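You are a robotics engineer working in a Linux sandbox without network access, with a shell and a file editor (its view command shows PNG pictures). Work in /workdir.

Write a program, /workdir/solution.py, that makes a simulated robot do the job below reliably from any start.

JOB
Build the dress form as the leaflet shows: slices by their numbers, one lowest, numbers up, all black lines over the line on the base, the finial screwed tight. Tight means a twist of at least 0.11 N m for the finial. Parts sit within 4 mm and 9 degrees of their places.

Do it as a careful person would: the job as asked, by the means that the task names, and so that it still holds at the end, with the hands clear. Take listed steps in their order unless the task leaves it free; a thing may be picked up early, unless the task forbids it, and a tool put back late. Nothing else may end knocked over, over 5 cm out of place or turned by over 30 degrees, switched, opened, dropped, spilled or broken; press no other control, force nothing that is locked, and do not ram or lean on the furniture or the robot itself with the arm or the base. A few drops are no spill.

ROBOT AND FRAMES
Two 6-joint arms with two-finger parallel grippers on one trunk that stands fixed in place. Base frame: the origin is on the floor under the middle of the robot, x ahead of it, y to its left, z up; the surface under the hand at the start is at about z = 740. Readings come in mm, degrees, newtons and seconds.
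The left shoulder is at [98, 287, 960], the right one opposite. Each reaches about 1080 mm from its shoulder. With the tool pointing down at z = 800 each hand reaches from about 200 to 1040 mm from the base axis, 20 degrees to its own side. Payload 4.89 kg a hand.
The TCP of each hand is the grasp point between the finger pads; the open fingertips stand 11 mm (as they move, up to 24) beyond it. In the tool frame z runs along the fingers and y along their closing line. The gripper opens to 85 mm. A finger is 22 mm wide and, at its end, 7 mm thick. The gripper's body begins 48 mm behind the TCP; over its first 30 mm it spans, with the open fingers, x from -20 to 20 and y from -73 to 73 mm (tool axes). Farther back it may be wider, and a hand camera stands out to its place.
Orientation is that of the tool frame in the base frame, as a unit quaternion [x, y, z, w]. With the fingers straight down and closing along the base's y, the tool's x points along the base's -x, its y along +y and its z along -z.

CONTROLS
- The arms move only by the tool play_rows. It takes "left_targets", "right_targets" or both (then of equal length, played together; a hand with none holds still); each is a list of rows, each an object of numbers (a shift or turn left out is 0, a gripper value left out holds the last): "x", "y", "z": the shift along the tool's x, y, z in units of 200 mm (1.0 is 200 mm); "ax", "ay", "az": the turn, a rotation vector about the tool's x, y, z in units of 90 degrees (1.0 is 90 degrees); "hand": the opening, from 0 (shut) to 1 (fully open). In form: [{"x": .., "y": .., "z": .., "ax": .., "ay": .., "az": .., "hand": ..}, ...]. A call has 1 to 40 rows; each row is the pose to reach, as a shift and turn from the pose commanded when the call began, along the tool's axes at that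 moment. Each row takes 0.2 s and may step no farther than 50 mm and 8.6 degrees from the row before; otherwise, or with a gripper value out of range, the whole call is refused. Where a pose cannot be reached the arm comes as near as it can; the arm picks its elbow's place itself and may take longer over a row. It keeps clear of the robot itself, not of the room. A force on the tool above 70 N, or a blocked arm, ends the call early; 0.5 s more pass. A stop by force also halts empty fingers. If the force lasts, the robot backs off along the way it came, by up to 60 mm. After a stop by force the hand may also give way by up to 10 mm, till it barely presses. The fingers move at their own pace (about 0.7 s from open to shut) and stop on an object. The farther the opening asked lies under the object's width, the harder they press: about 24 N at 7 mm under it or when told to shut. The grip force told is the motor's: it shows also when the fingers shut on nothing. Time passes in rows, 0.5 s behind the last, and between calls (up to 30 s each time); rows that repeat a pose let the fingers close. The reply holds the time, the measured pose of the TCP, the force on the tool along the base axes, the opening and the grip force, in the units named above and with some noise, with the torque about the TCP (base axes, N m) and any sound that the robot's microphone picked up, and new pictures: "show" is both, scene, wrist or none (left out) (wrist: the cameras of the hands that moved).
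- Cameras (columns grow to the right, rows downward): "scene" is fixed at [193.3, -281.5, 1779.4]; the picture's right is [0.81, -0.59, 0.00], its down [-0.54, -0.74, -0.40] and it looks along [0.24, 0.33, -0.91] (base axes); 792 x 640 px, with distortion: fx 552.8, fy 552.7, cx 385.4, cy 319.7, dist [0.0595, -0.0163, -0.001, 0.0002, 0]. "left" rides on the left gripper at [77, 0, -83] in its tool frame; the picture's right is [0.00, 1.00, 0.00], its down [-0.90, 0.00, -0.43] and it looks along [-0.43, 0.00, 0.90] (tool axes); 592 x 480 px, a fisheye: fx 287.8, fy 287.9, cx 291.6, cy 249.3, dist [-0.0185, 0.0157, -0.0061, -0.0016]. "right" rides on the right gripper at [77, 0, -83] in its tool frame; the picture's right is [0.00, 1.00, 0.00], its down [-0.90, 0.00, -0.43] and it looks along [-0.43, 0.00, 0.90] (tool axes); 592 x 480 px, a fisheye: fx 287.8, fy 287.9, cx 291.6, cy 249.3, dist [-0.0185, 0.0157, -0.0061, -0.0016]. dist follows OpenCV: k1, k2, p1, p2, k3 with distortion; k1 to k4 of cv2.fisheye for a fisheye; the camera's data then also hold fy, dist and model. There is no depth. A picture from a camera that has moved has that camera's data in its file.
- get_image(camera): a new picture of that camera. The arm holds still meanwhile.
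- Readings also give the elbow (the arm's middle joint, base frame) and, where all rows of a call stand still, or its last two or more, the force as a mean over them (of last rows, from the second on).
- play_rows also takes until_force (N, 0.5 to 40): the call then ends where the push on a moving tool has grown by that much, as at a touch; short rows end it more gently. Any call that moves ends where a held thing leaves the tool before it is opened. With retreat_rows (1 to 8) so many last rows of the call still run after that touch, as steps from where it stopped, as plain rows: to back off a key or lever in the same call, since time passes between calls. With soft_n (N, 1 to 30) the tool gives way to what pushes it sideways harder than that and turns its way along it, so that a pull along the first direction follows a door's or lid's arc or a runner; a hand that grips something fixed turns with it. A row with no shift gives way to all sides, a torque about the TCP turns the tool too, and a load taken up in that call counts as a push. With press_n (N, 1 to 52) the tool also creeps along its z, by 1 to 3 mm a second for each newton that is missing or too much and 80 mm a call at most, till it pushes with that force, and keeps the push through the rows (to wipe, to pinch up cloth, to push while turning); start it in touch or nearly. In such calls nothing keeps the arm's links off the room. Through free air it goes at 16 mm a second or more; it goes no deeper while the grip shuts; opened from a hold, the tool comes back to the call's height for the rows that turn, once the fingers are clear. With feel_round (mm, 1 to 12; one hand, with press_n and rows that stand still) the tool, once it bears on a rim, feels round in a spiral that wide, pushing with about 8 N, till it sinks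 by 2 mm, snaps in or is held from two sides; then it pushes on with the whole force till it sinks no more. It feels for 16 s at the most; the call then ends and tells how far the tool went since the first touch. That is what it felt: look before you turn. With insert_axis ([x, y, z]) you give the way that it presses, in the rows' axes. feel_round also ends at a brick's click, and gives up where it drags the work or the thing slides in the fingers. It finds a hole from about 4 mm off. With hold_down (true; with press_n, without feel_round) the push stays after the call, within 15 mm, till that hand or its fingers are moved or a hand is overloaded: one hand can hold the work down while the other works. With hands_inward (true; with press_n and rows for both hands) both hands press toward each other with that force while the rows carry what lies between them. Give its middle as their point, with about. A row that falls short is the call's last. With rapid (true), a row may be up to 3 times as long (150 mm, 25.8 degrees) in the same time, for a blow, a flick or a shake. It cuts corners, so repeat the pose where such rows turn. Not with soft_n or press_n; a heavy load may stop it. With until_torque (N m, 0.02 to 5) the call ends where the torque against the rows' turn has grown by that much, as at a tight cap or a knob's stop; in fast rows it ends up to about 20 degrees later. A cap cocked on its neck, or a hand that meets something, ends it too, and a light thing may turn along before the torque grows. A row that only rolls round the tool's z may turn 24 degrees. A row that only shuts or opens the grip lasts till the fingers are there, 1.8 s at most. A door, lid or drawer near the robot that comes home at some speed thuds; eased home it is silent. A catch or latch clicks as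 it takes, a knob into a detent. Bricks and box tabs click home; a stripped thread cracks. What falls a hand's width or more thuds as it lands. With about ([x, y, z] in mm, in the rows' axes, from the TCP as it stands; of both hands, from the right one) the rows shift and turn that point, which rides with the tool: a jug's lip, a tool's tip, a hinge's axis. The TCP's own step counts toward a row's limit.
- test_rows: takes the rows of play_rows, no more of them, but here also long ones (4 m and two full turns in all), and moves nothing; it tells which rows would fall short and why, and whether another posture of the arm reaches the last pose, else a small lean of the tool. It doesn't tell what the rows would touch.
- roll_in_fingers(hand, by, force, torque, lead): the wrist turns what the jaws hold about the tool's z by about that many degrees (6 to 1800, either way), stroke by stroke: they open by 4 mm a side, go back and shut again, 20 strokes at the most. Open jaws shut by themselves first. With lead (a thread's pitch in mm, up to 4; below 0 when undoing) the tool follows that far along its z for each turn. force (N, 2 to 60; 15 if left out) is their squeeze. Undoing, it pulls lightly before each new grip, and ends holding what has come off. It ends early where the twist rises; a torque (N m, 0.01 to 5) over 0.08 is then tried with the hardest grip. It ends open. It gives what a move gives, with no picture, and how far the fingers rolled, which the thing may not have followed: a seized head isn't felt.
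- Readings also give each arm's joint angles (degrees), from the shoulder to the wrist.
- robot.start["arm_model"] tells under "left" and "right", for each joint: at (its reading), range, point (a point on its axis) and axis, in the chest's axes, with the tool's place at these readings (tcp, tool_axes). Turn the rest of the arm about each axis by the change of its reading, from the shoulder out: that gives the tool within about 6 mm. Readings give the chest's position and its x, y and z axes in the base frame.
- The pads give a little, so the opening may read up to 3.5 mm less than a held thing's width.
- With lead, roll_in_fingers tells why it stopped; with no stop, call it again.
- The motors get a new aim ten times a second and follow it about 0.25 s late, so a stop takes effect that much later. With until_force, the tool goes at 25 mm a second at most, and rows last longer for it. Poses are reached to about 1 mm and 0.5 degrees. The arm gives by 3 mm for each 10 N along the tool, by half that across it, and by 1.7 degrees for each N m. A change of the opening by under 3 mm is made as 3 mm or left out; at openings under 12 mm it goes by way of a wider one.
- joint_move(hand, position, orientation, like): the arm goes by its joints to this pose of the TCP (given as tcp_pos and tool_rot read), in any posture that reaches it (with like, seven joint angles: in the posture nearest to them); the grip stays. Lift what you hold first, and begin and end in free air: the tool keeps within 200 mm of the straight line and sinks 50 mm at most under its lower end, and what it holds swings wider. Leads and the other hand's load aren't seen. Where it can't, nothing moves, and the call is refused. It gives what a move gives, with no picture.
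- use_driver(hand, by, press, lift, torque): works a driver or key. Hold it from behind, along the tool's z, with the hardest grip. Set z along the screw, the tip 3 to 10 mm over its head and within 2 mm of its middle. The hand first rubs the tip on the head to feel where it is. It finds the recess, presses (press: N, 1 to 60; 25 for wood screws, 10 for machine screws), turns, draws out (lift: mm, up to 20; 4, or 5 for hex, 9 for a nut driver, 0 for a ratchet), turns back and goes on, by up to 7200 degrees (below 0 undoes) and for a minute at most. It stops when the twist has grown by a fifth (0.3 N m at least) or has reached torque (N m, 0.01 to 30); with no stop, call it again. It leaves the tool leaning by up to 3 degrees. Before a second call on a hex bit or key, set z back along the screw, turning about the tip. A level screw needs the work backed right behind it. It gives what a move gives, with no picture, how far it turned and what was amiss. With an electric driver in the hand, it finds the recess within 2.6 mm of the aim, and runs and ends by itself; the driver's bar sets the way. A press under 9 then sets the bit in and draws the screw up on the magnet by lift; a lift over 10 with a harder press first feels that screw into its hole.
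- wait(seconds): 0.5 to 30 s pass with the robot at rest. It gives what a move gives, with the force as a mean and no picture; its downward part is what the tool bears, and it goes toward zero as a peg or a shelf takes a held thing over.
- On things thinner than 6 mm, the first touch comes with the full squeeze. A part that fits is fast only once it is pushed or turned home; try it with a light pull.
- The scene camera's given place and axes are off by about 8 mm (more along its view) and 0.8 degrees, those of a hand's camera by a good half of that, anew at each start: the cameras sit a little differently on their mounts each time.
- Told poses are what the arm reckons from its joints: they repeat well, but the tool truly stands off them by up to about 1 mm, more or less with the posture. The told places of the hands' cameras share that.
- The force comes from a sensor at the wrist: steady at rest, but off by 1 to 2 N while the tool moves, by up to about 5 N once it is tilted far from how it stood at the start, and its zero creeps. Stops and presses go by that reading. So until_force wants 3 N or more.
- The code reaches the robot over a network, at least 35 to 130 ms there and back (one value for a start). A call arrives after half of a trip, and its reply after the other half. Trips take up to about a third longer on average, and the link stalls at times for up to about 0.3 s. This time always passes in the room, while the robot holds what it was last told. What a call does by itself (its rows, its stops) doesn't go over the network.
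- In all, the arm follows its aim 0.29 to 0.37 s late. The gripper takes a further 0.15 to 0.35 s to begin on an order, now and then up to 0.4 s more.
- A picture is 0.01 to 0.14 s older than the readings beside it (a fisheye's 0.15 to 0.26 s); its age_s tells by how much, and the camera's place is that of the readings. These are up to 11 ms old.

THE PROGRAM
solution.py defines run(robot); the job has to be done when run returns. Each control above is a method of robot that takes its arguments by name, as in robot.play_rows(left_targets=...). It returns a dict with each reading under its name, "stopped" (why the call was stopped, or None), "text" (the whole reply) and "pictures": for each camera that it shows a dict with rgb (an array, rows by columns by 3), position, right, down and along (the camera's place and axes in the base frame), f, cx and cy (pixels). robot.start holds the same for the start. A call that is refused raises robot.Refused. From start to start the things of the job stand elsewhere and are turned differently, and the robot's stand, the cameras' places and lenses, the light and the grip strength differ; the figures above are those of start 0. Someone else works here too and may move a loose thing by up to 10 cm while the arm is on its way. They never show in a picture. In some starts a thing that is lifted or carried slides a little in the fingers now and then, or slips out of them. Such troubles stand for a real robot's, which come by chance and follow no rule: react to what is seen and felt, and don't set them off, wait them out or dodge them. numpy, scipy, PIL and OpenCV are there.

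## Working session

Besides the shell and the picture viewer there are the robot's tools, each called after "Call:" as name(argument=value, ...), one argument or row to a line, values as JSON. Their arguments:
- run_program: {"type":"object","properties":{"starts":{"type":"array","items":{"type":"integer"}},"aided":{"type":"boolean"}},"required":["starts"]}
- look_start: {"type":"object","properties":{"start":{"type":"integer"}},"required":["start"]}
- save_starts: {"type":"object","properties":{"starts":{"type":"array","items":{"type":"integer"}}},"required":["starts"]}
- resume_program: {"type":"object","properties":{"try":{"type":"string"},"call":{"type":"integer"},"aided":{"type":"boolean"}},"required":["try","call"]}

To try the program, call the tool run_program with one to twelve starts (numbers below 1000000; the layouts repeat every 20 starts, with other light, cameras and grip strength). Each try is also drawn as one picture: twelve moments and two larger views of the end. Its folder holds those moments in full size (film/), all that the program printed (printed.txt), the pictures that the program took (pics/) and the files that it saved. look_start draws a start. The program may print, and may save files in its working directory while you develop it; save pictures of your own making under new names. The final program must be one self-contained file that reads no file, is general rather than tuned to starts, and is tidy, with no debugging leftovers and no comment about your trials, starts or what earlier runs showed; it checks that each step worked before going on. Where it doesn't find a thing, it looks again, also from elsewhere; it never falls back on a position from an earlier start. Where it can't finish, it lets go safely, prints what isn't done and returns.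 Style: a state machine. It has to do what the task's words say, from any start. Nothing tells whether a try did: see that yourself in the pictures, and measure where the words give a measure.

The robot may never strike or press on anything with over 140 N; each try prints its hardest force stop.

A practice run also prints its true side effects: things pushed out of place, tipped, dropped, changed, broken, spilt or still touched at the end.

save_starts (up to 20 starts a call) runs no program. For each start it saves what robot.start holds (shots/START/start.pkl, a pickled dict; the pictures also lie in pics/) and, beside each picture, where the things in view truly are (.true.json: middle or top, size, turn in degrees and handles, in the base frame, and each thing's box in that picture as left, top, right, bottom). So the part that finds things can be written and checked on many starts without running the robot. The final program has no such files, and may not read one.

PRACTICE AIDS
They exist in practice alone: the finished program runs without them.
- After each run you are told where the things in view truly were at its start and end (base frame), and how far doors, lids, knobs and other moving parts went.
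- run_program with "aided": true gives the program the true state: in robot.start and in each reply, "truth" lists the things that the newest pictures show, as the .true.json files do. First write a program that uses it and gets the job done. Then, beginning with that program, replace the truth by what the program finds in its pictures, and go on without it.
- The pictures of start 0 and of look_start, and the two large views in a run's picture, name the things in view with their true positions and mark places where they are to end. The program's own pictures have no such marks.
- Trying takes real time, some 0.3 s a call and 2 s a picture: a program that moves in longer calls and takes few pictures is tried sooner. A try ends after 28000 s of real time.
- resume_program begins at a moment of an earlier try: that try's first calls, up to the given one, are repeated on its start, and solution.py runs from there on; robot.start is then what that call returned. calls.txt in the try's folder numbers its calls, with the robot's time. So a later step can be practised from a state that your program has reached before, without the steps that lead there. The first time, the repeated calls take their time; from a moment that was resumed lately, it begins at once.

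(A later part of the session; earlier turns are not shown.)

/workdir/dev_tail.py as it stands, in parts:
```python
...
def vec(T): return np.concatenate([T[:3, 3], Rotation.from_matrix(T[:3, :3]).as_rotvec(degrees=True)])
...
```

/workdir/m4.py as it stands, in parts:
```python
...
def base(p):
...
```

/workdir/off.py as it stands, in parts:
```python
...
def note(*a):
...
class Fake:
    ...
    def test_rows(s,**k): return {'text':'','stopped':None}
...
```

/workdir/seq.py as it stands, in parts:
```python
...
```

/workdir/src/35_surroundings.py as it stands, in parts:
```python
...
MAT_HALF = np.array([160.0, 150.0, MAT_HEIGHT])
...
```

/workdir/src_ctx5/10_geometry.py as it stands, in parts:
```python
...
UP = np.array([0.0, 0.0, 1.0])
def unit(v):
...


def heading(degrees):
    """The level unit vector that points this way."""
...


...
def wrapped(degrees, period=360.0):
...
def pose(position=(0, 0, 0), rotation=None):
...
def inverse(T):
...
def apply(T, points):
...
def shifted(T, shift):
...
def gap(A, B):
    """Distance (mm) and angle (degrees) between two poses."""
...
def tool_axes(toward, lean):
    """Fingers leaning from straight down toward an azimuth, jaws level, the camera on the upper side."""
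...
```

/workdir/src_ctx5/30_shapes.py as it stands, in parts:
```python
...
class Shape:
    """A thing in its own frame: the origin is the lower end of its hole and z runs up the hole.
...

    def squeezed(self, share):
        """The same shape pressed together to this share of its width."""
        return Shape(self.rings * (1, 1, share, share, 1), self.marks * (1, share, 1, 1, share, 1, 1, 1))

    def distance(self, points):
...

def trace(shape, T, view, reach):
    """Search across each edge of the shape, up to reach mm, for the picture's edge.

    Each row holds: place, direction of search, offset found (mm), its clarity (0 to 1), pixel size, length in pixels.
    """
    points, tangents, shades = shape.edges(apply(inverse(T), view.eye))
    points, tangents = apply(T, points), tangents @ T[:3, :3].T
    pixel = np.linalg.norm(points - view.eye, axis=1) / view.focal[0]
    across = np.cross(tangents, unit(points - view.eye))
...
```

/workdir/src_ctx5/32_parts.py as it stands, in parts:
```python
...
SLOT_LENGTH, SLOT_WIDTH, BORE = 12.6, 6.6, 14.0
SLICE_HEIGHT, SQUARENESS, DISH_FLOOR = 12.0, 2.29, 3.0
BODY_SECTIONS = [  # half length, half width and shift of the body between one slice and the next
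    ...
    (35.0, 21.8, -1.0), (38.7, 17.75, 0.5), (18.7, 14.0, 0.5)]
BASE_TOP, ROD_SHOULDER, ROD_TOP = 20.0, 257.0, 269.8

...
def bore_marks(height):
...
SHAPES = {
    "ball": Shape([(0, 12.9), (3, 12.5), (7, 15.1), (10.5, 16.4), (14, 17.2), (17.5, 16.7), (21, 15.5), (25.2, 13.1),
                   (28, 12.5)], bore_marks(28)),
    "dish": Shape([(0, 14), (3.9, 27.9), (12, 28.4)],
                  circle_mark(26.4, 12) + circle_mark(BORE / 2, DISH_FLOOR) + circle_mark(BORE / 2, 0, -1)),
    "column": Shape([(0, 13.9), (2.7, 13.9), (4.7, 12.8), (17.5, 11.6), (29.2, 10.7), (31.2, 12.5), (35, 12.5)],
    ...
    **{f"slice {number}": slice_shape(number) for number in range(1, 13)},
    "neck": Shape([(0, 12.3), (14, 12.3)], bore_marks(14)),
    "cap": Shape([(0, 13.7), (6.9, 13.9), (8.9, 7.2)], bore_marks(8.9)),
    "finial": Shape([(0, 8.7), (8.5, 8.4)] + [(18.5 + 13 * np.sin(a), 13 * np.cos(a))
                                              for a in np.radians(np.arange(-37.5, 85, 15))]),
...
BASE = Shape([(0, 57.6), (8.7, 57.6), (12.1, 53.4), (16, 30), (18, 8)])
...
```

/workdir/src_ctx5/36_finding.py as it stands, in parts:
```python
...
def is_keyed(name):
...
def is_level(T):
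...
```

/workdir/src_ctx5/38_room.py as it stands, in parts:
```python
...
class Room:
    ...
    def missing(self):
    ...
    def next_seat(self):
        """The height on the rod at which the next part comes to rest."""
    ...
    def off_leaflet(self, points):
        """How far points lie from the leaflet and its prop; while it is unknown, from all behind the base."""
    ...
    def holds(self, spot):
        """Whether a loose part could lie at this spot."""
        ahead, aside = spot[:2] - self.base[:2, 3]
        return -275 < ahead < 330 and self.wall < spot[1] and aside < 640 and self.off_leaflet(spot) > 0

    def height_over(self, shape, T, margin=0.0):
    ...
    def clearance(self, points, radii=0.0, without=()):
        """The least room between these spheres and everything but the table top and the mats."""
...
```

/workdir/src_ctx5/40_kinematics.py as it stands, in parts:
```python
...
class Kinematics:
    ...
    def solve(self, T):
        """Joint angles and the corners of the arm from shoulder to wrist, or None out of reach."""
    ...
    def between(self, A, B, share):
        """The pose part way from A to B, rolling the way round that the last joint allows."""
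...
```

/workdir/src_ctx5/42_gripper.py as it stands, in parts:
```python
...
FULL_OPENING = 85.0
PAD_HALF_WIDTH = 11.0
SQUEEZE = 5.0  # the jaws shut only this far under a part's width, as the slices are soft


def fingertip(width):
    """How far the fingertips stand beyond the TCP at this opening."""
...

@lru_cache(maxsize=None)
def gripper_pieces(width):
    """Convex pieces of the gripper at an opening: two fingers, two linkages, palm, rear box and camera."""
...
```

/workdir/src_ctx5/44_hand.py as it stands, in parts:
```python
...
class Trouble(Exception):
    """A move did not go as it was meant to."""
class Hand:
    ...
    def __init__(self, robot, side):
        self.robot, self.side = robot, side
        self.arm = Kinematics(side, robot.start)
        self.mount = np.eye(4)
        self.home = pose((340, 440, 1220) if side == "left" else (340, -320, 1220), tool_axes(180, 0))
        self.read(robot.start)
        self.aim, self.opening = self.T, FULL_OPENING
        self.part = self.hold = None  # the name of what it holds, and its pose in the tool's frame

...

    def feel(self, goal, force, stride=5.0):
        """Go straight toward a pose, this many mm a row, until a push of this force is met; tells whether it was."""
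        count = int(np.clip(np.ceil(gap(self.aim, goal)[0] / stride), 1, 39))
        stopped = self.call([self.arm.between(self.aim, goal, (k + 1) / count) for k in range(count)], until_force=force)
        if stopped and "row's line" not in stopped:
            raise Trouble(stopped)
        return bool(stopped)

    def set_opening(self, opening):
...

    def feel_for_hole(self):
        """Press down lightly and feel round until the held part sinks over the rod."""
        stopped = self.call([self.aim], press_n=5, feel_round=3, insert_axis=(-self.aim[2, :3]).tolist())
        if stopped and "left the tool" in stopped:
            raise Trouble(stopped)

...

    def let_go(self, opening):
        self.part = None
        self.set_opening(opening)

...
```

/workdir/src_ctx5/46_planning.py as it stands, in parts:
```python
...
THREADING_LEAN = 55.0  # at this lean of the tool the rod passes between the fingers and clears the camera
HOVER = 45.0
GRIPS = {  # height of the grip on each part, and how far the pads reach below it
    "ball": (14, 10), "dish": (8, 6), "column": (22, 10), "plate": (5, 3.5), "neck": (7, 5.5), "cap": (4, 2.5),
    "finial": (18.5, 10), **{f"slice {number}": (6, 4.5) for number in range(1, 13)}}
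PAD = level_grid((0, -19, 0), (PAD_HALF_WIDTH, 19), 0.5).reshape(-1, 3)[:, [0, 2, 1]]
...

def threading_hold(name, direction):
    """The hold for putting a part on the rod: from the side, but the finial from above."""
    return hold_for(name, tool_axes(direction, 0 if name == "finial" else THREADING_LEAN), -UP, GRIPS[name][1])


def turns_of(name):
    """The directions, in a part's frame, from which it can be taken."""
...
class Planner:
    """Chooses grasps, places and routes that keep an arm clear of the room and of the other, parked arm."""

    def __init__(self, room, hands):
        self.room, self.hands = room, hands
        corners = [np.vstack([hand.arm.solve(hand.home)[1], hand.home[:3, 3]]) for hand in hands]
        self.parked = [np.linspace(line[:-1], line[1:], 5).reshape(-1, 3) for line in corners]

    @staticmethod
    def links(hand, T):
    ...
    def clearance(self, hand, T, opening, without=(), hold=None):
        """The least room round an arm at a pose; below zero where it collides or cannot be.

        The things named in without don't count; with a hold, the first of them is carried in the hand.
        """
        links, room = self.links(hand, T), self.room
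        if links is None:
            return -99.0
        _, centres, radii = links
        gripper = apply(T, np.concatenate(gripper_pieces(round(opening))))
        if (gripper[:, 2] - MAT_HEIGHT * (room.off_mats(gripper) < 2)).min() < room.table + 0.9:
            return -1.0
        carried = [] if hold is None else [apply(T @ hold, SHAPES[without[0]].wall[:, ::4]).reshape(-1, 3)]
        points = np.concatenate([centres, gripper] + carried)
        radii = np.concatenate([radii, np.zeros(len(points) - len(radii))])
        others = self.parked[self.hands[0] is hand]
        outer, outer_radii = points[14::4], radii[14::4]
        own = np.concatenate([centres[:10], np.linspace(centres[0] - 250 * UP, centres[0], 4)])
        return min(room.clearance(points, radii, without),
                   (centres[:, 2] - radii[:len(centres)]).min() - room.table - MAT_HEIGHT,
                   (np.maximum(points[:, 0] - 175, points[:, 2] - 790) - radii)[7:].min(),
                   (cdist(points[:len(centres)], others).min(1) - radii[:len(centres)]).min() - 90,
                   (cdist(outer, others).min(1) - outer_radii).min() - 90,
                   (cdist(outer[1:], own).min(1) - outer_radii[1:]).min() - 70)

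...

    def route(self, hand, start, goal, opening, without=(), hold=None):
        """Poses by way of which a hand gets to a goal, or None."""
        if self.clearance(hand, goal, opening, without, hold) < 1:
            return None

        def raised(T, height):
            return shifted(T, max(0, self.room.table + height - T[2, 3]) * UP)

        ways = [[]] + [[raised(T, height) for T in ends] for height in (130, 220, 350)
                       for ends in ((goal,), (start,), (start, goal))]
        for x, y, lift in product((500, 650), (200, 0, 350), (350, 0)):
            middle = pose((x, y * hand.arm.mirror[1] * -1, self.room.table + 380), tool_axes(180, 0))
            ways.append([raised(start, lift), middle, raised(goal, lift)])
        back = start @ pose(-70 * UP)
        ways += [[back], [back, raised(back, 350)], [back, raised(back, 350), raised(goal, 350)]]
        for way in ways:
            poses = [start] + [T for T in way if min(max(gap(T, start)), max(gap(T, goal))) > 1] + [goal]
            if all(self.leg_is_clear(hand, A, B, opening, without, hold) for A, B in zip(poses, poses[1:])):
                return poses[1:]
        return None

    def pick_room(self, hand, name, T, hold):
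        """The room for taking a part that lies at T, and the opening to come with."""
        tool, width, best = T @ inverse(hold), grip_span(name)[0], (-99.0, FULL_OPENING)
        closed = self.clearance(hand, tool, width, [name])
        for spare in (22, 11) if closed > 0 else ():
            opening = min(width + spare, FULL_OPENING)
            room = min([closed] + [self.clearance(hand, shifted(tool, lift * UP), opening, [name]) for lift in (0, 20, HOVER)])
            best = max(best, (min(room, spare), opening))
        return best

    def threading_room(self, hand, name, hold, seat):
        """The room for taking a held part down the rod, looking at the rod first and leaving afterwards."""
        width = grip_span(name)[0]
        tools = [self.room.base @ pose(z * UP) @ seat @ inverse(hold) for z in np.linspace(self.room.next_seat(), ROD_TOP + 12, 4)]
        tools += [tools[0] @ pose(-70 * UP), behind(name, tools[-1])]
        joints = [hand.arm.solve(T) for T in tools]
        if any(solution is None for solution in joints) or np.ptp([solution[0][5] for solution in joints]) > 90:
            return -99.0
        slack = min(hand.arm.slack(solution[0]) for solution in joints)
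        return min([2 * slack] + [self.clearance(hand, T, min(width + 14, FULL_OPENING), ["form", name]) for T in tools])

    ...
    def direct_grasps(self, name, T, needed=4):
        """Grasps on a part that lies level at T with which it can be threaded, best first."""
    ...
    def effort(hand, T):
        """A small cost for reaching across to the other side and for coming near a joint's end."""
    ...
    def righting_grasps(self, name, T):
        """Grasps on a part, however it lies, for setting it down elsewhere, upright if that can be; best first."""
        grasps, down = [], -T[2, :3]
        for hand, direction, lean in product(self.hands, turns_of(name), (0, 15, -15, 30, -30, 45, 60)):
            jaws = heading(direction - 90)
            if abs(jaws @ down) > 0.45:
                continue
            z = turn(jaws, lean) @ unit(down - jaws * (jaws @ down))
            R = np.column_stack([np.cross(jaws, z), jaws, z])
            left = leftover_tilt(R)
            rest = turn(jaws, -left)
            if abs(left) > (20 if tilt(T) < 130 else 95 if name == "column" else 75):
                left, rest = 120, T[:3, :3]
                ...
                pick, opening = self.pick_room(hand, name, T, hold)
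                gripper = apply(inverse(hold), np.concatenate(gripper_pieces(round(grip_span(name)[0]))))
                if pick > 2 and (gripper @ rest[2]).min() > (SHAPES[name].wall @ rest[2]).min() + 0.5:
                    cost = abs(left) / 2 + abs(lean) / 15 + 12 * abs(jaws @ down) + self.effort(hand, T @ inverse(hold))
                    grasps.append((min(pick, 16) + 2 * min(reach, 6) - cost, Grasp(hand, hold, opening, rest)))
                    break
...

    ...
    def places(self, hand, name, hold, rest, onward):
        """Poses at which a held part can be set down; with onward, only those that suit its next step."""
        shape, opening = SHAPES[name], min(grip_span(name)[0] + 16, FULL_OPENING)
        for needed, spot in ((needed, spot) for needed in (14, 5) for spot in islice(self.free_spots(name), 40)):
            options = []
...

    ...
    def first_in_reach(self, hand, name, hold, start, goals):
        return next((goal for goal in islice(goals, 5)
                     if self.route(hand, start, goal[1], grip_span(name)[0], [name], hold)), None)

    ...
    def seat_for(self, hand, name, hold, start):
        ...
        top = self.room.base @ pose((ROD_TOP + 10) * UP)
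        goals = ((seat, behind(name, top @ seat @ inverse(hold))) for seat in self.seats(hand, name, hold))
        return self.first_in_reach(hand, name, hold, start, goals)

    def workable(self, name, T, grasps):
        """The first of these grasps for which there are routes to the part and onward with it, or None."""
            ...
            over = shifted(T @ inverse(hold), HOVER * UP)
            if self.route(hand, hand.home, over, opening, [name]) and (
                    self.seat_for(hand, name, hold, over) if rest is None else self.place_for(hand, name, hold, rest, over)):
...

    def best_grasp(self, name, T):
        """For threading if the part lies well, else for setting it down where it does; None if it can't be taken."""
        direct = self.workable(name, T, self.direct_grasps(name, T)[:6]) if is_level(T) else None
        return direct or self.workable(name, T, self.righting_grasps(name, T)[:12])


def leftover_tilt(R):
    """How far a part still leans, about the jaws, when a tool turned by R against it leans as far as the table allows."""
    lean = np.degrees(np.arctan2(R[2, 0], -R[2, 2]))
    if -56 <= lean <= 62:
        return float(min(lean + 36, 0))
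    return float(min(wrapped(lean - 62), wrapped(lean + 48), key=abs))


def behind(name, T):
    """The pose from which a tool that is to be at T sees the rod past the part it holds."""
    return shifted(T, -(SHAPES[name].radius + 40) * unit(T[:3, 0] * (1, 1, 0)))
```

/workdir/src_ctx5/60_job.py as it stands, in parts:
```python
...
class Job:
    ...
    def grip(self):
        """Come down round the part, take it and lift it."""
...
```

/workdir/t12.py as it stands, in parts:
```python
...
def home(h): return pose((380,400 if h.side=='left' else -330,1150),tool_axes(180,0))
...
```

View /workdir/tmp/a.png

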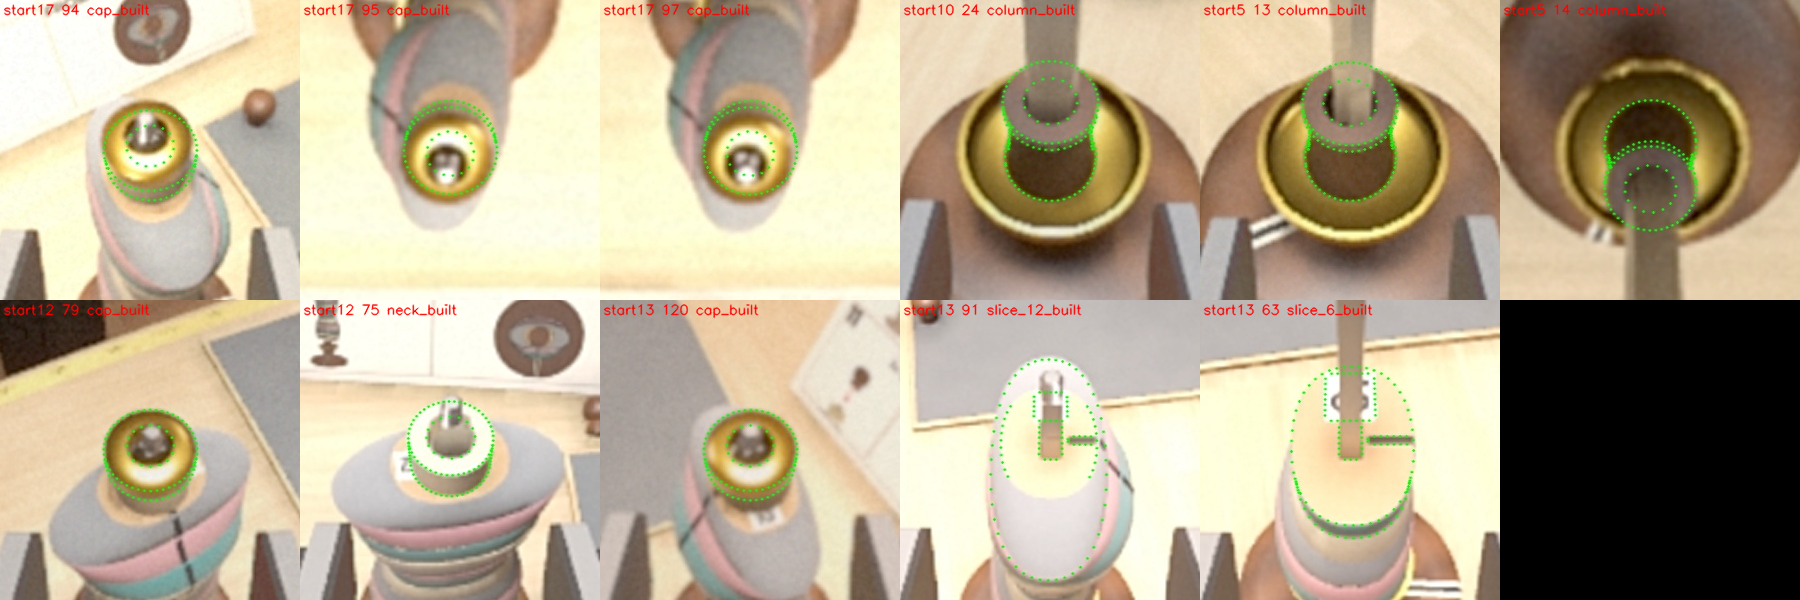

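```bash
cd /workdir && python3 seq.py 011_start1 011_start5 011_start6 011_start10 011_start12 011_start13 011_start17 011_start19 | cut -c1-900; grep -h "seated at" runs/011_*/log.txt | awk '{print $3}' | sort -n | awk '{a[NR]=$1} END{print a[1],a[2],a[3],a[int(NR*.25)],a[int(NR/2)],a[int(NR*.75)],a[NR-3],a[NR-2],a[NR-1],a[NR]}'; grep -h "CAUGHT" runs/011_*/log.txt | wc -l; grep -h -A3 "^SEQ" runs/012_start1/log.txt | cut -c1-10 | head -3; awk '/^SEQ/{print} /^l |^r /{if(p)print $0} /^SEQ/{p=1}' runs/012_start1/log.txt | sed -E 's/.*\] w ([^t]*) t ([0-9.]+).*/w \1 t \2/' | tr '\n' ';' | sed 's/SEQ/\nSEQ/g' | cut -c1-330
```

```text
011_start1 | ball: start find_room survey a mv(ball) SEARCH a g A T L !stopped in row 39 (rig! RECOV SD a g A T L !stopped in row 39 (rig! RECOV SD a g A T L !stopped in row 39 (rig! RECOV SD a g A T L c52. c48. c37. !stopped in row 4 (righ! RECOV SD a g A FORM A T L c68. R | dish: ok | column: ok | plate: re ok | 1: a g A T L c136 R | 2: ok | 3: re ok | 4: ok | 5: a g SEARCH a g SEARCH a g !left! RECOV SEARCH a g !left! RECOV SEARCH a g A T b267 L R | 6: a g A T b250 L R !the arm fell short! RECOV SEARCH !the arm fell short! RECOV SEARCH !the arm fell short! RECOV SEARCH !the arm fell short! RECOV SEARCH !the arm fell short! RECOV SEARCH !the arm fell short! RECOV SEARCH !the arm fell short! RECOV SEARCH !the arm fell short! RECOV SEARCH INSP | 7: ok | 8: a g A T b254 A SD !no place for the part! RECOV SD !no place for the part! RECOV SD !no place for the part! RECOV SD !no place for th

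011_start5 | ball: start find_room survey ok | dish: ok | column: ok INSP | plate: a g A !the arm fell short! RECOV SD ok | 1: ok | 2: ok | 3: ok | 4: a g A !left! RECOV SEARCH re SEARCH ok | 5: re a g A T b247 L c215 R | 6: a !the arm fell short! RECOV re ok | 7: SEARCH SEARCH SEARCH SEARCH SEARCH SEARCH SEARCH SEARCH SEARCH SEARCH give_up 

011_start6 | ball: start find_room survey survey ok | dish: ok | column: ok | plate: re ok | 1: ok | 2: ok | 3: a g A T b250 L R | 4: a !the arm fell short! RECOV a g A T b251 L R | 5: a g A SD ok | 6: ok | 7: ok | 8: re ok | 9: re ok | 10: ok | 11: re ok | 12: re ok | neck: re a g A SD a g A SD a g A SD a g A SD a g A SD a g A SD a g A SD a g A SD a g A SD give_up 

011_start10 | ball: start find_room survey ok | dish: ok | column: re SEARCH re SEARCH re SEARCH re ok | plate: a g A !left! RECOV INSP SEARCH ok | 1: re ok | 2: ok | 3: re ok | 4: re ok | 5: re okb | 6: re ok | 7: a g A T b267 L R | 8: a !the arm fell short! RECOV re a g A !left! RECOV SEARCH ok | 9: okb | 10: re !left! RECOV SEARCH re ok | 11: ok | 12: ok | neck: a g A SD a g A SD a g A SD ok | cap: a g A SD a g A SD ok | finial: re a g A screw | None: finish 

011_start12 | ball: start find_room survey ok | dish: ok | column: re ok | plate: ok | 1: a mv(1) SEARCH ok | 2: ok | 3: ok | 4: re ok | 5: ok | 6: ok | 7: ok | 8: ok | 9: ok | 10: ok | 11: ok | 12: ok | neck: ok | cap: ok | finial: a SEARCH re SEARCH re a g A screw | None: finish 

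011_start13 | ball: start find_room survey ok | dish: ok | column: ok | plate: re SEARCH re SEARCH ok | 1: ok | 2: okb | 3: a g A T b252 A SD ok | 4: a g A T b269 b254 A T b251 L R | 5: a g !left! RECOV SEARCH re a g A T b253 A SD a g A T b267 L R | 6: a !the arm fell short! RECOV okb | 7: ok | 8: ok | 9: ok | 10: re ok | 11: re ok | 12: okb | neck: ok | cap: a g A SD a g A SD a g A SD a g A SD a g A SD a g A SD a g A SD ok | finial: a g A screw | None: finish 

011_start17 | ball: start find_room survey ok | dish: a g A T b251 L R | column: ok | plate: ok | 1: a g A T b248 L R | 2: a !the arm fell short! RECOV ok | 3: re ok | 4: re ok | 5: re ok | 6: re a g A !left! RECOV SEARCH re ok | 7: ok | 8: re ok | 9: ok | 10: re ok | 11: ok | 12: ok | neck: a g A T b255 L R | cap: a !the arm fell short! RECOV a g A SD a g A !left! RECOV SEARCH ok INSP SEARCH INSP SEARCH INSP SEARCH INSP SEARCH INSP SEARCH INSP SEARCH INSP SEARCH INSP SEARCH INSP SEARCH INSP give_up 

011_start19 | ball: start find_room survey ok | dish: ok | column: ok | plate: ok | 1: ok | 2: ok | 3: a g A !left! RECOV SEARCH ok | 4: okb | 5: okb | 6: ok | 7: a g A !left! RECOV SEARCH re SEARCH okb | 8: ok | 9: re ok | 10: a g A !left! RECOV SEARCH a g A SD !no place for the part! RECOV SD !no place for the part! RECOV SD !no place for the part! RECOV SD !no place for the part! RECOV SD !no place for the part! RECOV SD !no place for the part! RECOV SD !no place for the part! RECOV SD !no place for the part! RECOV SD !no place for the part! RECOV SD !no place for the part! give_up 

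-2.6 -2.5 -2.4 -1.0 -0.4 0.4 4.7 5.5 6.9 7.1
6
SEQ [1, -2
l 10 {'unt
l 1  [451.

SEQ [1, -2, -5] [461.15  86.34 748.     0.     0.    22.19] 0.37770701477330426;w 60.5 0.1 t 33.0;w 39.2 0.0 t 34.9;w 37.1 2.4 t 36.5;w 33.8 0.2 t 38.7;w 35.6 5.5 t 40.7;w 35.6 5.5 t 41.8;w 35.6 5.7 t 42.9;w 60.8 0.1 t 44.4;w 60.8 0.0 t 45.9;w 60.8 0.0 t 47.2;
SEQ [2.5, -0.5, -3.5] [461.69  87.06 748.     0.     0.    22.97] 0.42191263247893135;w 60.8 0.1 t 49.8;w 40.7 0.0 t 51.1;w 38.5 1.3 t 52.6;w 35.3 6.2 t 53.7;w 35.3 6.3 t 54.8;w 35.3 6.9 t 55.9;w 35.3 6.6 t 57.0;w 60.8 0.1 t 58.5;w 60.8 0.2 t 60.1;w 60.8 0.0 t 61.3;
SEQ [1.5, -14] [462.01  87.14 748.     0.     0.    23.34] 0.3792661325405024;w 60.8 0.0 t 64.1;w 40.7 0.0 t 65.4;w 32.4 39.9 t 67.4;w 32.4 39.2 t 68.5;w 32.4 40.0 t 69.6;w 32.4 39.8 t 70.7;w 61.2 0.0 t 72.0;w 61.2 0.0 t 73.6;w 61.2 0.0 t 74.8;
SEQ [1.5, -14, -8, -5] [462.63  86.51 748.     0.     0.    23.61] 0.40365922104715;w 61.2 0.0 t 77.6;w 40.0 0.0 t 78.9;w 32.4 38.8 t 81.0;w 33.5 20.1 t 82.7;w 34.6 15.0 t 84.3;w 42.8 1.5 t 85.1;w 35.6 7.3 t 87.0;w 35.6 5.4 t 88.8;w 60.8 0.0 t 90.3;w 60.8 0.0 t 91.8;w 60.8 0.0 t 93.0;
SEQ [0.5, -2.5, -5.5, -8.5] [464.7   87.21 748.     0.     0.    23.66] 0.3932357305612333;w 60.8 0.0 t 95.8;w 38.9 1.1 t 97.1;w 36.4 3.8 t 98.4;w 34.9 8.8 t 99.7;w 33.5 18.2 t 101.0;w 33.5 18.1 t 102.1;w 33.5 18.2 t 103.2;w 33.5 18.0 t 104.3;w 60.5 0.0 t 105.9;w 60.5 0.0 t 107.4;w 60.5 0.1 t 108.6;
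SEQ [1.5, -9] [465.4   86.68 748.     0.     0.    23.09] 0.39434002506990923;w 60.5 0.0 t 111.2;w 40.3 0.1 t 112.5;w 33.5 18.6 t 114.5;w 33.5 18.4 t 115.6;w 33.5 18.7 t 116.7;w 33.5 19.0 t 117.8;w 60.5 0.0 t 119.1;w 60.5 0.0 t 120.6;w 60.5 0.1 t 126.4;
```

```bash
cd /workdir && python3 - <<'E'
def sub(p, a, b, n=1):
    s=open(p).read(); assert s.count(a)>=1, (p,a); assert n==0 or s.count(a)==n,(p,a,s.count(a)); open(p,'w').write(s.replace(a,b))
# shapes
sub('src/32_parts.py','''"ball": Shape([(0, 12.9), (3, 12.5), (7, 15.1), (10.5, 16.4), (14, 17.2), (17.5, 16.7), (21, 15.5), (25.2, 13.1),
                   (28, 12.5)]''','''"ball": Shape([(0, 12.8), (3, 12.6), (7, 15.2), (10.5, 16.6), (14, 17.3), (17.5, 16.7), (21, 15.4), (25.2, 13.0),
                   (28, 12.8)]''')
sub('src/32_parts.py','Shape([(0, 12.3), (14, 12.3)], bore_marks(14))','Shape([(0, 12.4), (13.5, 12.4)], bore_marks(13.5))')
sub('src/32_parts.py','Shape([(0, 13.7), (6.9, 13.9), (8.9, 7.2)], bore_marks(8.9))','Shape([(0, 13.1), (7.2, 13.9), (9, 7.2)], bore_marks(9))')
sub('src/32_parts.py','(18.5 + 13 * np.sin(a), 13 * np.cos(a))','(18.5 + 13.3 * np.sin(a), 13.3 * np.cos(a))')
sub('src/32_parts.py','SLICE_HEIGHT, SQUARENESS, DISH_FLOOR = 12.0,','SLICE_HEIGHT, SQUARENESS, DISH_FLOOR = 11.92,')
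sub('src/30_shapes.py','''    def squeezed(self, share):
        """The same shape pressed together to this share of its width."""
        return Shape(self.rings * (1, 1, share, share, 1), self.marks * (1, share, 1, 1, share, 1, 1, 1))
''','''    def scaled(self, long, wide):
        """The same shape pressed together to these shares of its length and width."""
        return Shape(self.rings * (1, long, wide, wide, 1), self.marks * (long, wide, 1, long, wide, 1, 1, 1))
''')
sub('src/30_shapes.py','''def trace(shape''','''class Assembly:
    """Shapes that are fitted as one, each with its pose in their common frame."""

    def __init__(self, members):
        self.members = members

    def edges(self, eye):
        found = [(T, *shape.edges(apply(inverse(T), eye))) for shape, T in self.members]
        placed = [(apply(T, points), tangents @ T[:3, :3].T, shades) for T, points, tangents, shades in found]
        return tuple(map(np.concatenate, zip(*placed)))


def trace(shape''')
sub('src/38_room.py','''        ahead, aside = spot[:2] - self.base[:2, 3]
        return -275 < ahead < 330 and self.wall < spot[1] and aside < 640 and self.off_leaflet(spot) > 0
''','''        front = min(T[0, 3] - np.abs(T[0, :3]) @ MAT_HALF for T in self.mats) - 25
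        ahead, aside = spot[:2] - self.base[:2, 3]
        return front < spot[0] and ahead < 330 and self.wall < spot[1] and aside < 640 and self.off_leaflet(spot) > 0
''')

# hand
s=open('src/44_hand.py').read()
a=s.index('        self.read(robot.start)'); b=s.index('    def feel(self')
s=s[:a]+'''        self.wait_at(self.home)
        self.read(robot.start)
        self.aim, self.opening = self.T, FULL_OPENING
        self.part = self.hold = None  # the name of what it holds, and its pose in the tool's frame

    def wait_at(self, T):
        """Note where this hand stays while the other one works, and the line of its arm there."""
        corners = np.vstack([self.arm.solve(T)[1], T[:3, 3]])
        self.post, self.line = T, np.linspace(corners[:-1], corners[1:], 5).reshape(-1, 3)

    def read(self, reply):
        self.reply = reply
        self.T = pose(reply[f"{self.side}_tcp_pos"], Rotation.from_quat(reply[f"{self.side}_tool_rot"]).as_matrix())
        self.force = np.array(reply.get(f"{self.side}_mean force", reply[f"{self.side}_force"]))  #DEV
        self.width, self.squeeze = reply[f"{self.side}_grip_width"], reply[f"{self.side}_finger_force"]

    def rows(self, poses):
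        """These poses as the rows of a call, with turns that run on past half a turn instead of flipping."""
        rows, spin = [], np.zeros(3)
        for T in poses:
            step = inverse(self.aim) @ T
            short = Rotation.from_matrix(step[:3, :3]).as_rotvec(degrees=True)
            spin = min((short, short - 360 * unit(short)), key=lambda v: np.linalg.norm(v - spin))
            values = (*step[:3, 3] / 200, *spin / 90, self.opening / FULL_OPENING)
            rows.append(dict(zip(("x", "y", "z", "ax", "ay", "az", "hand"), map(float, values))))
        return {f"{self.side}_targets": rows}

    def call(self, poses, **options):
        """Play one call's rows; returns why it was stopped, or None."""
        self.read(self.robot.play_rows(**self.rows(poses), **options))
        stopped, run = self.reply["stopped"], unit(poses[-1][:3, 3] - self.aim[:3, 3])
        if "out of reach" in self.reply["text"]:
            self.aim, stopped = self.T, "out of reach"
        elif "press_n" in options:
            self.aim = pose(self.T[:3, 3], poses[-1][:3, :3])
        elif not stopped:
            self.aim = poses[-1]
        elif "row's line" in stopped:
            self.aim = shifted(self.aim, run * ((self.T[:3, 3] - self.aim[:3, 3]) @ run))
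        else:
            self.aim = self.T
        note(self.side[0], len(poses), {k: v for k, v in options.items() if k != 'insert_axis'} or '', self.aim[:3, 3], 'err', vec(self.T @ pose(rotation=self.aim[:3, :3].T)) - [*self.aim[:3, 3], 0, 0, 0], 'F', self.force, 'w', self.width, self.squeeze, 't', self.reply['clock'], stopped and stopped[:90] or '', ' '.join(l for l in self.reply['text'].split('\\n') if 'short' in l or 'sound' in l or 'went' in l))  #DEV
        return stopped

    def steps(self, A, B, pace):
        """Poses from A to B, a row apart, easing in and out."""
        shares = np.linspace(0, 1, 13)
        fine = [self.arm.between(A, B, share) for share in shares]
        rows = np.cumsum([0] + [max(mm / 44, degrees / 7.6, 1e-6) / pace for mm, degrees in map(gap, fine, fine[1:])])
        for count in range(1, 400):
            speeds = np.minimum(1, 0.34 * np.minimum(np.arange(count) + 1.5, np.arange(count)[::-1] + 0.6))
            if speeds.sum() >= rows[-1]:
                break
        progress = np.interp(np.cumsum(speeds) / speeds.sum(), rows / rows[-1], shares)
        return [self.arm.between(A, B, share) for share in progress]

    def path(self, goals, pace):
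        return [T for A, B in zip([self.aim, *goals], goals) for T in self.steps(A, B, pace)] + [goals[-1]]

    def can_follow(self, goals):
        """Whether the robot's own test lets the arm go by way of these poses."""
        poses = self.path(goals, 1.0)
        poses = poses[::-(len(poses) // 40 + 1)][::-1]
        try:
            text = self.robot.test_rows(**self.rows(poses))["text"]
        except self.robot.Refused:
            return False
        if "fall short" in text: note('ORACLE', goals[-1][:3, 3], len(goals), text[text.find('(row'):][:90])  #DEV
        return "fall short" not in text

    def move(self, *goals, pace=1.0):
        """Go through free air by way of these poses, and make good what is then missing."""
        for _ in range(3):
            poses, length = self.path(goals, pace), gap(self.aim, goals[-1])[0]
            while poses:
                count = next((k for k, T in enumerate(poses[:40]) if gap(self.aim, T)[1] > 170), 40)
                stopped, poses = self.call(poses[:count]), poses[count:]
                if stopped:
                    raise Trouble(stopped)
            mm, degrees = gap(self.aim, self.T)
            if mm < 2.5 and degrees < 1.2:
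                self.aim = self.arm.between(self.aim, self.T, 0.3 + min(length, 400) / 1000)
                return
            self.aim, goals = self.T, goals[-1:]
        raise Trouble("the arm fell short")

'''+s[b:]
a=s.index('    def feel_for_hole'); b=s.index('    def let_go')
s=s[:a]+'''    def press(self, force, rows=1, **options):
        """Press straight down."""
        stopped = self.call([self.aim] * rows, press_n=force, insert_axis=(-self.aim[2, :3]).tolist(), **options)
        if stopped and ("left the tool" in stopped or "feel_round" not in options):
            raise Trouble(stopped)

    def shut(self, width, soft):
        """Shut the fingers on a part of this width, on a soft one little by little; tells whether they hold it."""
        for spare in (2.5, -0.5) if soft else ():
            self.set_opening(width + spare)
        for under, enough in ((3.5, 3.2), (6.5, 3.2), (9.5, 1.5), (9.5, 1.5)):
            self.set_opening(width - (under if soft else 5))
            before = self.width
            if self.squeeze > enough and not self.call([self.aim]) and abs(self.width - before) < 0.5:
                return width - 9 < self.width < width + 4
        return False

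    def twist(self, degrees, torque):
        """Screw in what is between the fingers; returns why that stopped, or None."""
        self.part = None
        self.read(self.robot.roll_in_fingers(hand=self.side, by=degrees, force=20, torque=torque, lead=PITCH))
        self.aim, self.opening = self.T, self.width
        note('twist', vec(self.T), self.width, ' | '.join(l for l in self.reply['text'].split('\\n') if not l.startswith(('left', 'right', 'chest', 'truth'))))  #DEV
        return self.reply["stopped"]

'''+s[b:]
open('src/44_hand.py','w').write(s)
sub('src/32_parts.py','BASE_TOP, ROD_SHOULDER, ROD_TOP = 20.0, 257.0, 269.8','BASE_TOP, ROD_SHOULDER, ROD_TOP, PITCH = 20.0, 257.0, 269.8, 1.0')
sub('src/42_gripper.py','SQUEEZE = 5.0  # the jaws shut only this far under a part\'s width, as the slices are soft\n','')

# planning
p='src/46_planning.py'; s=open(p).read()
a=s.index('@lru_cache(maxsize=None)\ndef grip_span'); b=s.index('def threading_hold')
s=s[:a]+'''def is_lengthwise(name, hold):
    """Whether a hold has the pads on the two ends of an oval part."""
    return bool(is_keyed(name) and abs(hold[1, 0]) > 0.7)


@lru_cache(maxsize=None)
def grip_span(name, lengthwise):
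    """A part's size between the pads, and the point in the middle between them."""
    height, reach = GRIPS[name]
    z, length, half, shift, _ = SHAPES[name].rings.T
    levels = np.linspace(height - reach, min(height + 15, z[-1]), 30)
    low, high = np.interp(levels, z, shift - half).min(), np.interp(levels, z, shift + half).max()
    size = 2 * np.interp(levels, z, length).max() if lengthwise else high - low
    return size, np.array([0, (low + high) / 2, height])


def grip_width(name, hold, spare=0.0):
    return min(grip_span(name, is_lengthwise(name, hold))[0] + spare, FULL_OPENING)


def hold_for(name, R, down, reach):
    """A part's pose in a tool that is turned by R against it, with the pads reaching this far down past the grip."""
    width, point = grip_span(name, is_lengthwise(name, R.T))
    depths = PAD @ unit((down @ R) * (1, 0, 1))
    spot = PAD[np.abs(depths - depths.max() + reach) < 0.4].mean(0) + fingertip(width) * UP
    return inverse(pose(point - R @ spot, R))


'''+s[b:]
open(p,'w').write(s)
sub(p,'''keep an arm clear of the room and of the other, parked arm."""''','''keep an arm clear of the room and of the other, waiting arm."""''')
sub(p,'''        corners = [np.vstack([hand.arm.solve(hand.home)[1], hand.home[:3, 3]]) for hand in hands]
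        self.parked = [np.linspace(line[:-1], line[1:], 5).reshape(-1, 3) for line in corners]
''','''        self.tried = []  # tool poses at which taking a part was tried

    def other(self, hand):
        return self.hands[hand is self.hands[0]]
''')
sub(p,'''        The things named in without don't count; with a hold, the first of them is carried in the hand.''','''        The things named in without don't count for the gripper; with a hold, the first of them is carried in it.''')
sub(p,'''        others = self.parked[self.hands[0] is hand]
''','''        others = self.other(hand).line
''')
sub(p,'''        return min(room.clearance(points, radii, without),
''','''        return min(room.clearance(points, radii, without),
                   room.clearance(centres, radii[:len(centres)], room.loose) if "form" in without else np.inf,
''')
sub(p,'outer_radii[1:]).min() - 70)','outer_radii[1:]).min() - 88)')
sub(p,'''    def route(self, hand, start, goal, opening, without=(), hold=None):
        """Poses by way of which a hand gets to a goal, or None."""
        if self.clearance(hand, goal, opening, without, hold) < 1:
            return None
''','''    def routes(self, hand, start, goal, opening, without=(), hold=None):
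        """Lists of poses by way of which a hand gets to a goal, the simplest first."""
        if self.clearance(hand, goal, opening, without, hold) < 1:
            return
''')
sub(p,'''                return poses[1:]
        return None
''','''                yield poses[1:]
''')
sub(p,'tool, width, best = T @ inverse(hold), grip_span(name)[0], (-99.0, FULL_OPENING)\n        closed = self.clearance(hand, tool, width, [name])',
      'tool, best = T @ inverse(hold), (-99.0, FULL_OPENING)\n        closed = self.clearance(hand, tool, grip_width(name, hold), [name])')
sub(p,'opening = min(width + spare, FULL_OPENING)','opening = grip_width(name, hold, spare)')
sub(p,'''        width = grip_span(name)[0]
        tools = [self.room.base @ pose(z * UP) @ seat @ inverse(hold) for z in np.linspace(self.room.next_seat(), ROD_TOP + 12, 4)]
        tools += [tools[0] @ pose(-70 * UP), behind(name, tools[-1])]
''','''        heights = np.linspace(self.room.next_seat(), ROD_TOP + 10, 6)
        tools = [self.room.base @ pose(z * UP) @ seat @ inverse(hold) for z in heights]
        tools += [tools[0] @ pose(-70 * UP), *lookouts(name, tools[-1])]
''')
sub(p,'''        return min([2 * slack] + [self.clearance(hand, T, min(width + 14, FULL_OPENING), ["form", name]) for T in tools])''',
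      '''        return min([2 * slack] + [self.clearance(hand, T, grip_width(name, hold, 14), ["form", name]) for T in tools])''')
sub(p,'''        for hand, direction, lean in product(self.hands, turns_of(name), (0, 15, -15, 30, -30, 45, 60)):''',
      '''        directions = (0, 90, 180, 270) if is_keyed(name) else turns_of(name)
        for hand, direction, lean in product(self.hands, directions, (0, 15, -15, 30, -30, 45, 60)):''')
sub(p,'gripper_pieces(round(grip_span(name)[0]))','gripper_pieces(round(grip_width(name, hold)))')
sub(p,'''                    cost = abs(left) / 2 + abs(lean) / 15 + 12 * abs(jaws @ down) + self.effort(hand, T @ inverse(hold))
''','''                    cost = (abs(left) / 2 + abs(lean) / 15 + 12 * abs(jaws @ down) + 15 * is_lengthwise(name, hold)
                            + self.effort(hand, T @ inverse(hold)))
''')
sub(p,'shape, opening = SHAPES[name], min(grip_span(name)[0] + 16, FULL_OPENING)','shape, opening = SHAPES[name], grip_width(name, hold, 16)')
sub(p,'if self.route(hand, start, goal[1], grip_span(name)[0], [name], hold)), None)','if any(self.routes(hand, start, goal[1], grip_width(name, hold), [name], hold))), None)')
sub(p,'behind(name, top @ seat @ inverse(hold)))','lookouts(name, top @ seat @ inverse(hold))[0])')
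sub(p,'if self.route(hand, hand.home, over, opening, [name]) and (','if any(self.routes(hand, hand.home, over, opening, [name])) and (')
s=open(p).read(); a=s.index('    def best_grasp'); b=s.index('def leftover_tilt')
s=s[:a]+'''    def best_grasp(self, name, T):
        """For threading if the part lies well, else for setting it down where it does; None if it can't be taken."""
        def untried(grasps):
            return [grasp for grasp in grasps if all(max(gap(T @ inverse(grasp.hold), tool)) > 8 for tool in self.tried)]

        grasp = self.workable(name, T, untried(self.direct_grasps(name, T))[:6]) if is_level(T) else None
        grasp = grasp or self.workable(name, T, untried(self.righting_grasps(name, T))[:12])
        if grasp is None and self.tried:
            self.tried = []
            return self.best_grasp(name, T)
        return grasp

    def steadying_poses(self, hand):
        """Poses in which a hand's shut fingertips rest on the base's rim, roomiest first."""
        rated, height = [], np.interp(STEADY_RADIUS, *BASE.rings[:0:-1, 1::-1].T)
        for toward, lean in product(range(0, 360, 15), (50, 60)):
            R, spot = tool_axes(toward, lean), self.room.base[:3, 3] - STEADY_RADIUS * heading(toward) + height * UP
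            T = pose(spot - R @ (-PAD_HALF_WIDTH, 0, fingertip(0)), R)
            room = self.clearance(hand, shifted(T, HOVER * UP), 0)
            if room > 5 and self.clearance(hand, T, 0, ["form"]) > 5:
                aside = abs(wrapped(toward - 60 * hand.arm.mirror[1]))
                rated.append((min(room, 15) - aside / 10 - self.effort(hand, T), T))
        return [T for _, T in sorted(rated, key=lambda entry: -entry[0])]


'''+s[b:]
a=s.index('def behind(')
s=s[:a]+'''def lookouts(name, T):
    """Two poses from which a tool that is to be at T sees the rod past the part it holds."""
    back = (SHAPES[name].radius + 36) * unit(T[:3, 0] * (1, 1, 0))
    return [shifted(T, aside * T[:3, 1] - back) for aside in (-28, 28)]


'''
s=s.replace('HOVER = 45.0\n','HOVER = 45.0\nSTEADY_RADIUS = 44.0  # where a hand holds the base down\n')
open(p,'w').write(s)
E
grep -n "grip_span(name)\|\.route(\|behind(" src/*.py | grep -v 60_job
```

```text
(no output)
```

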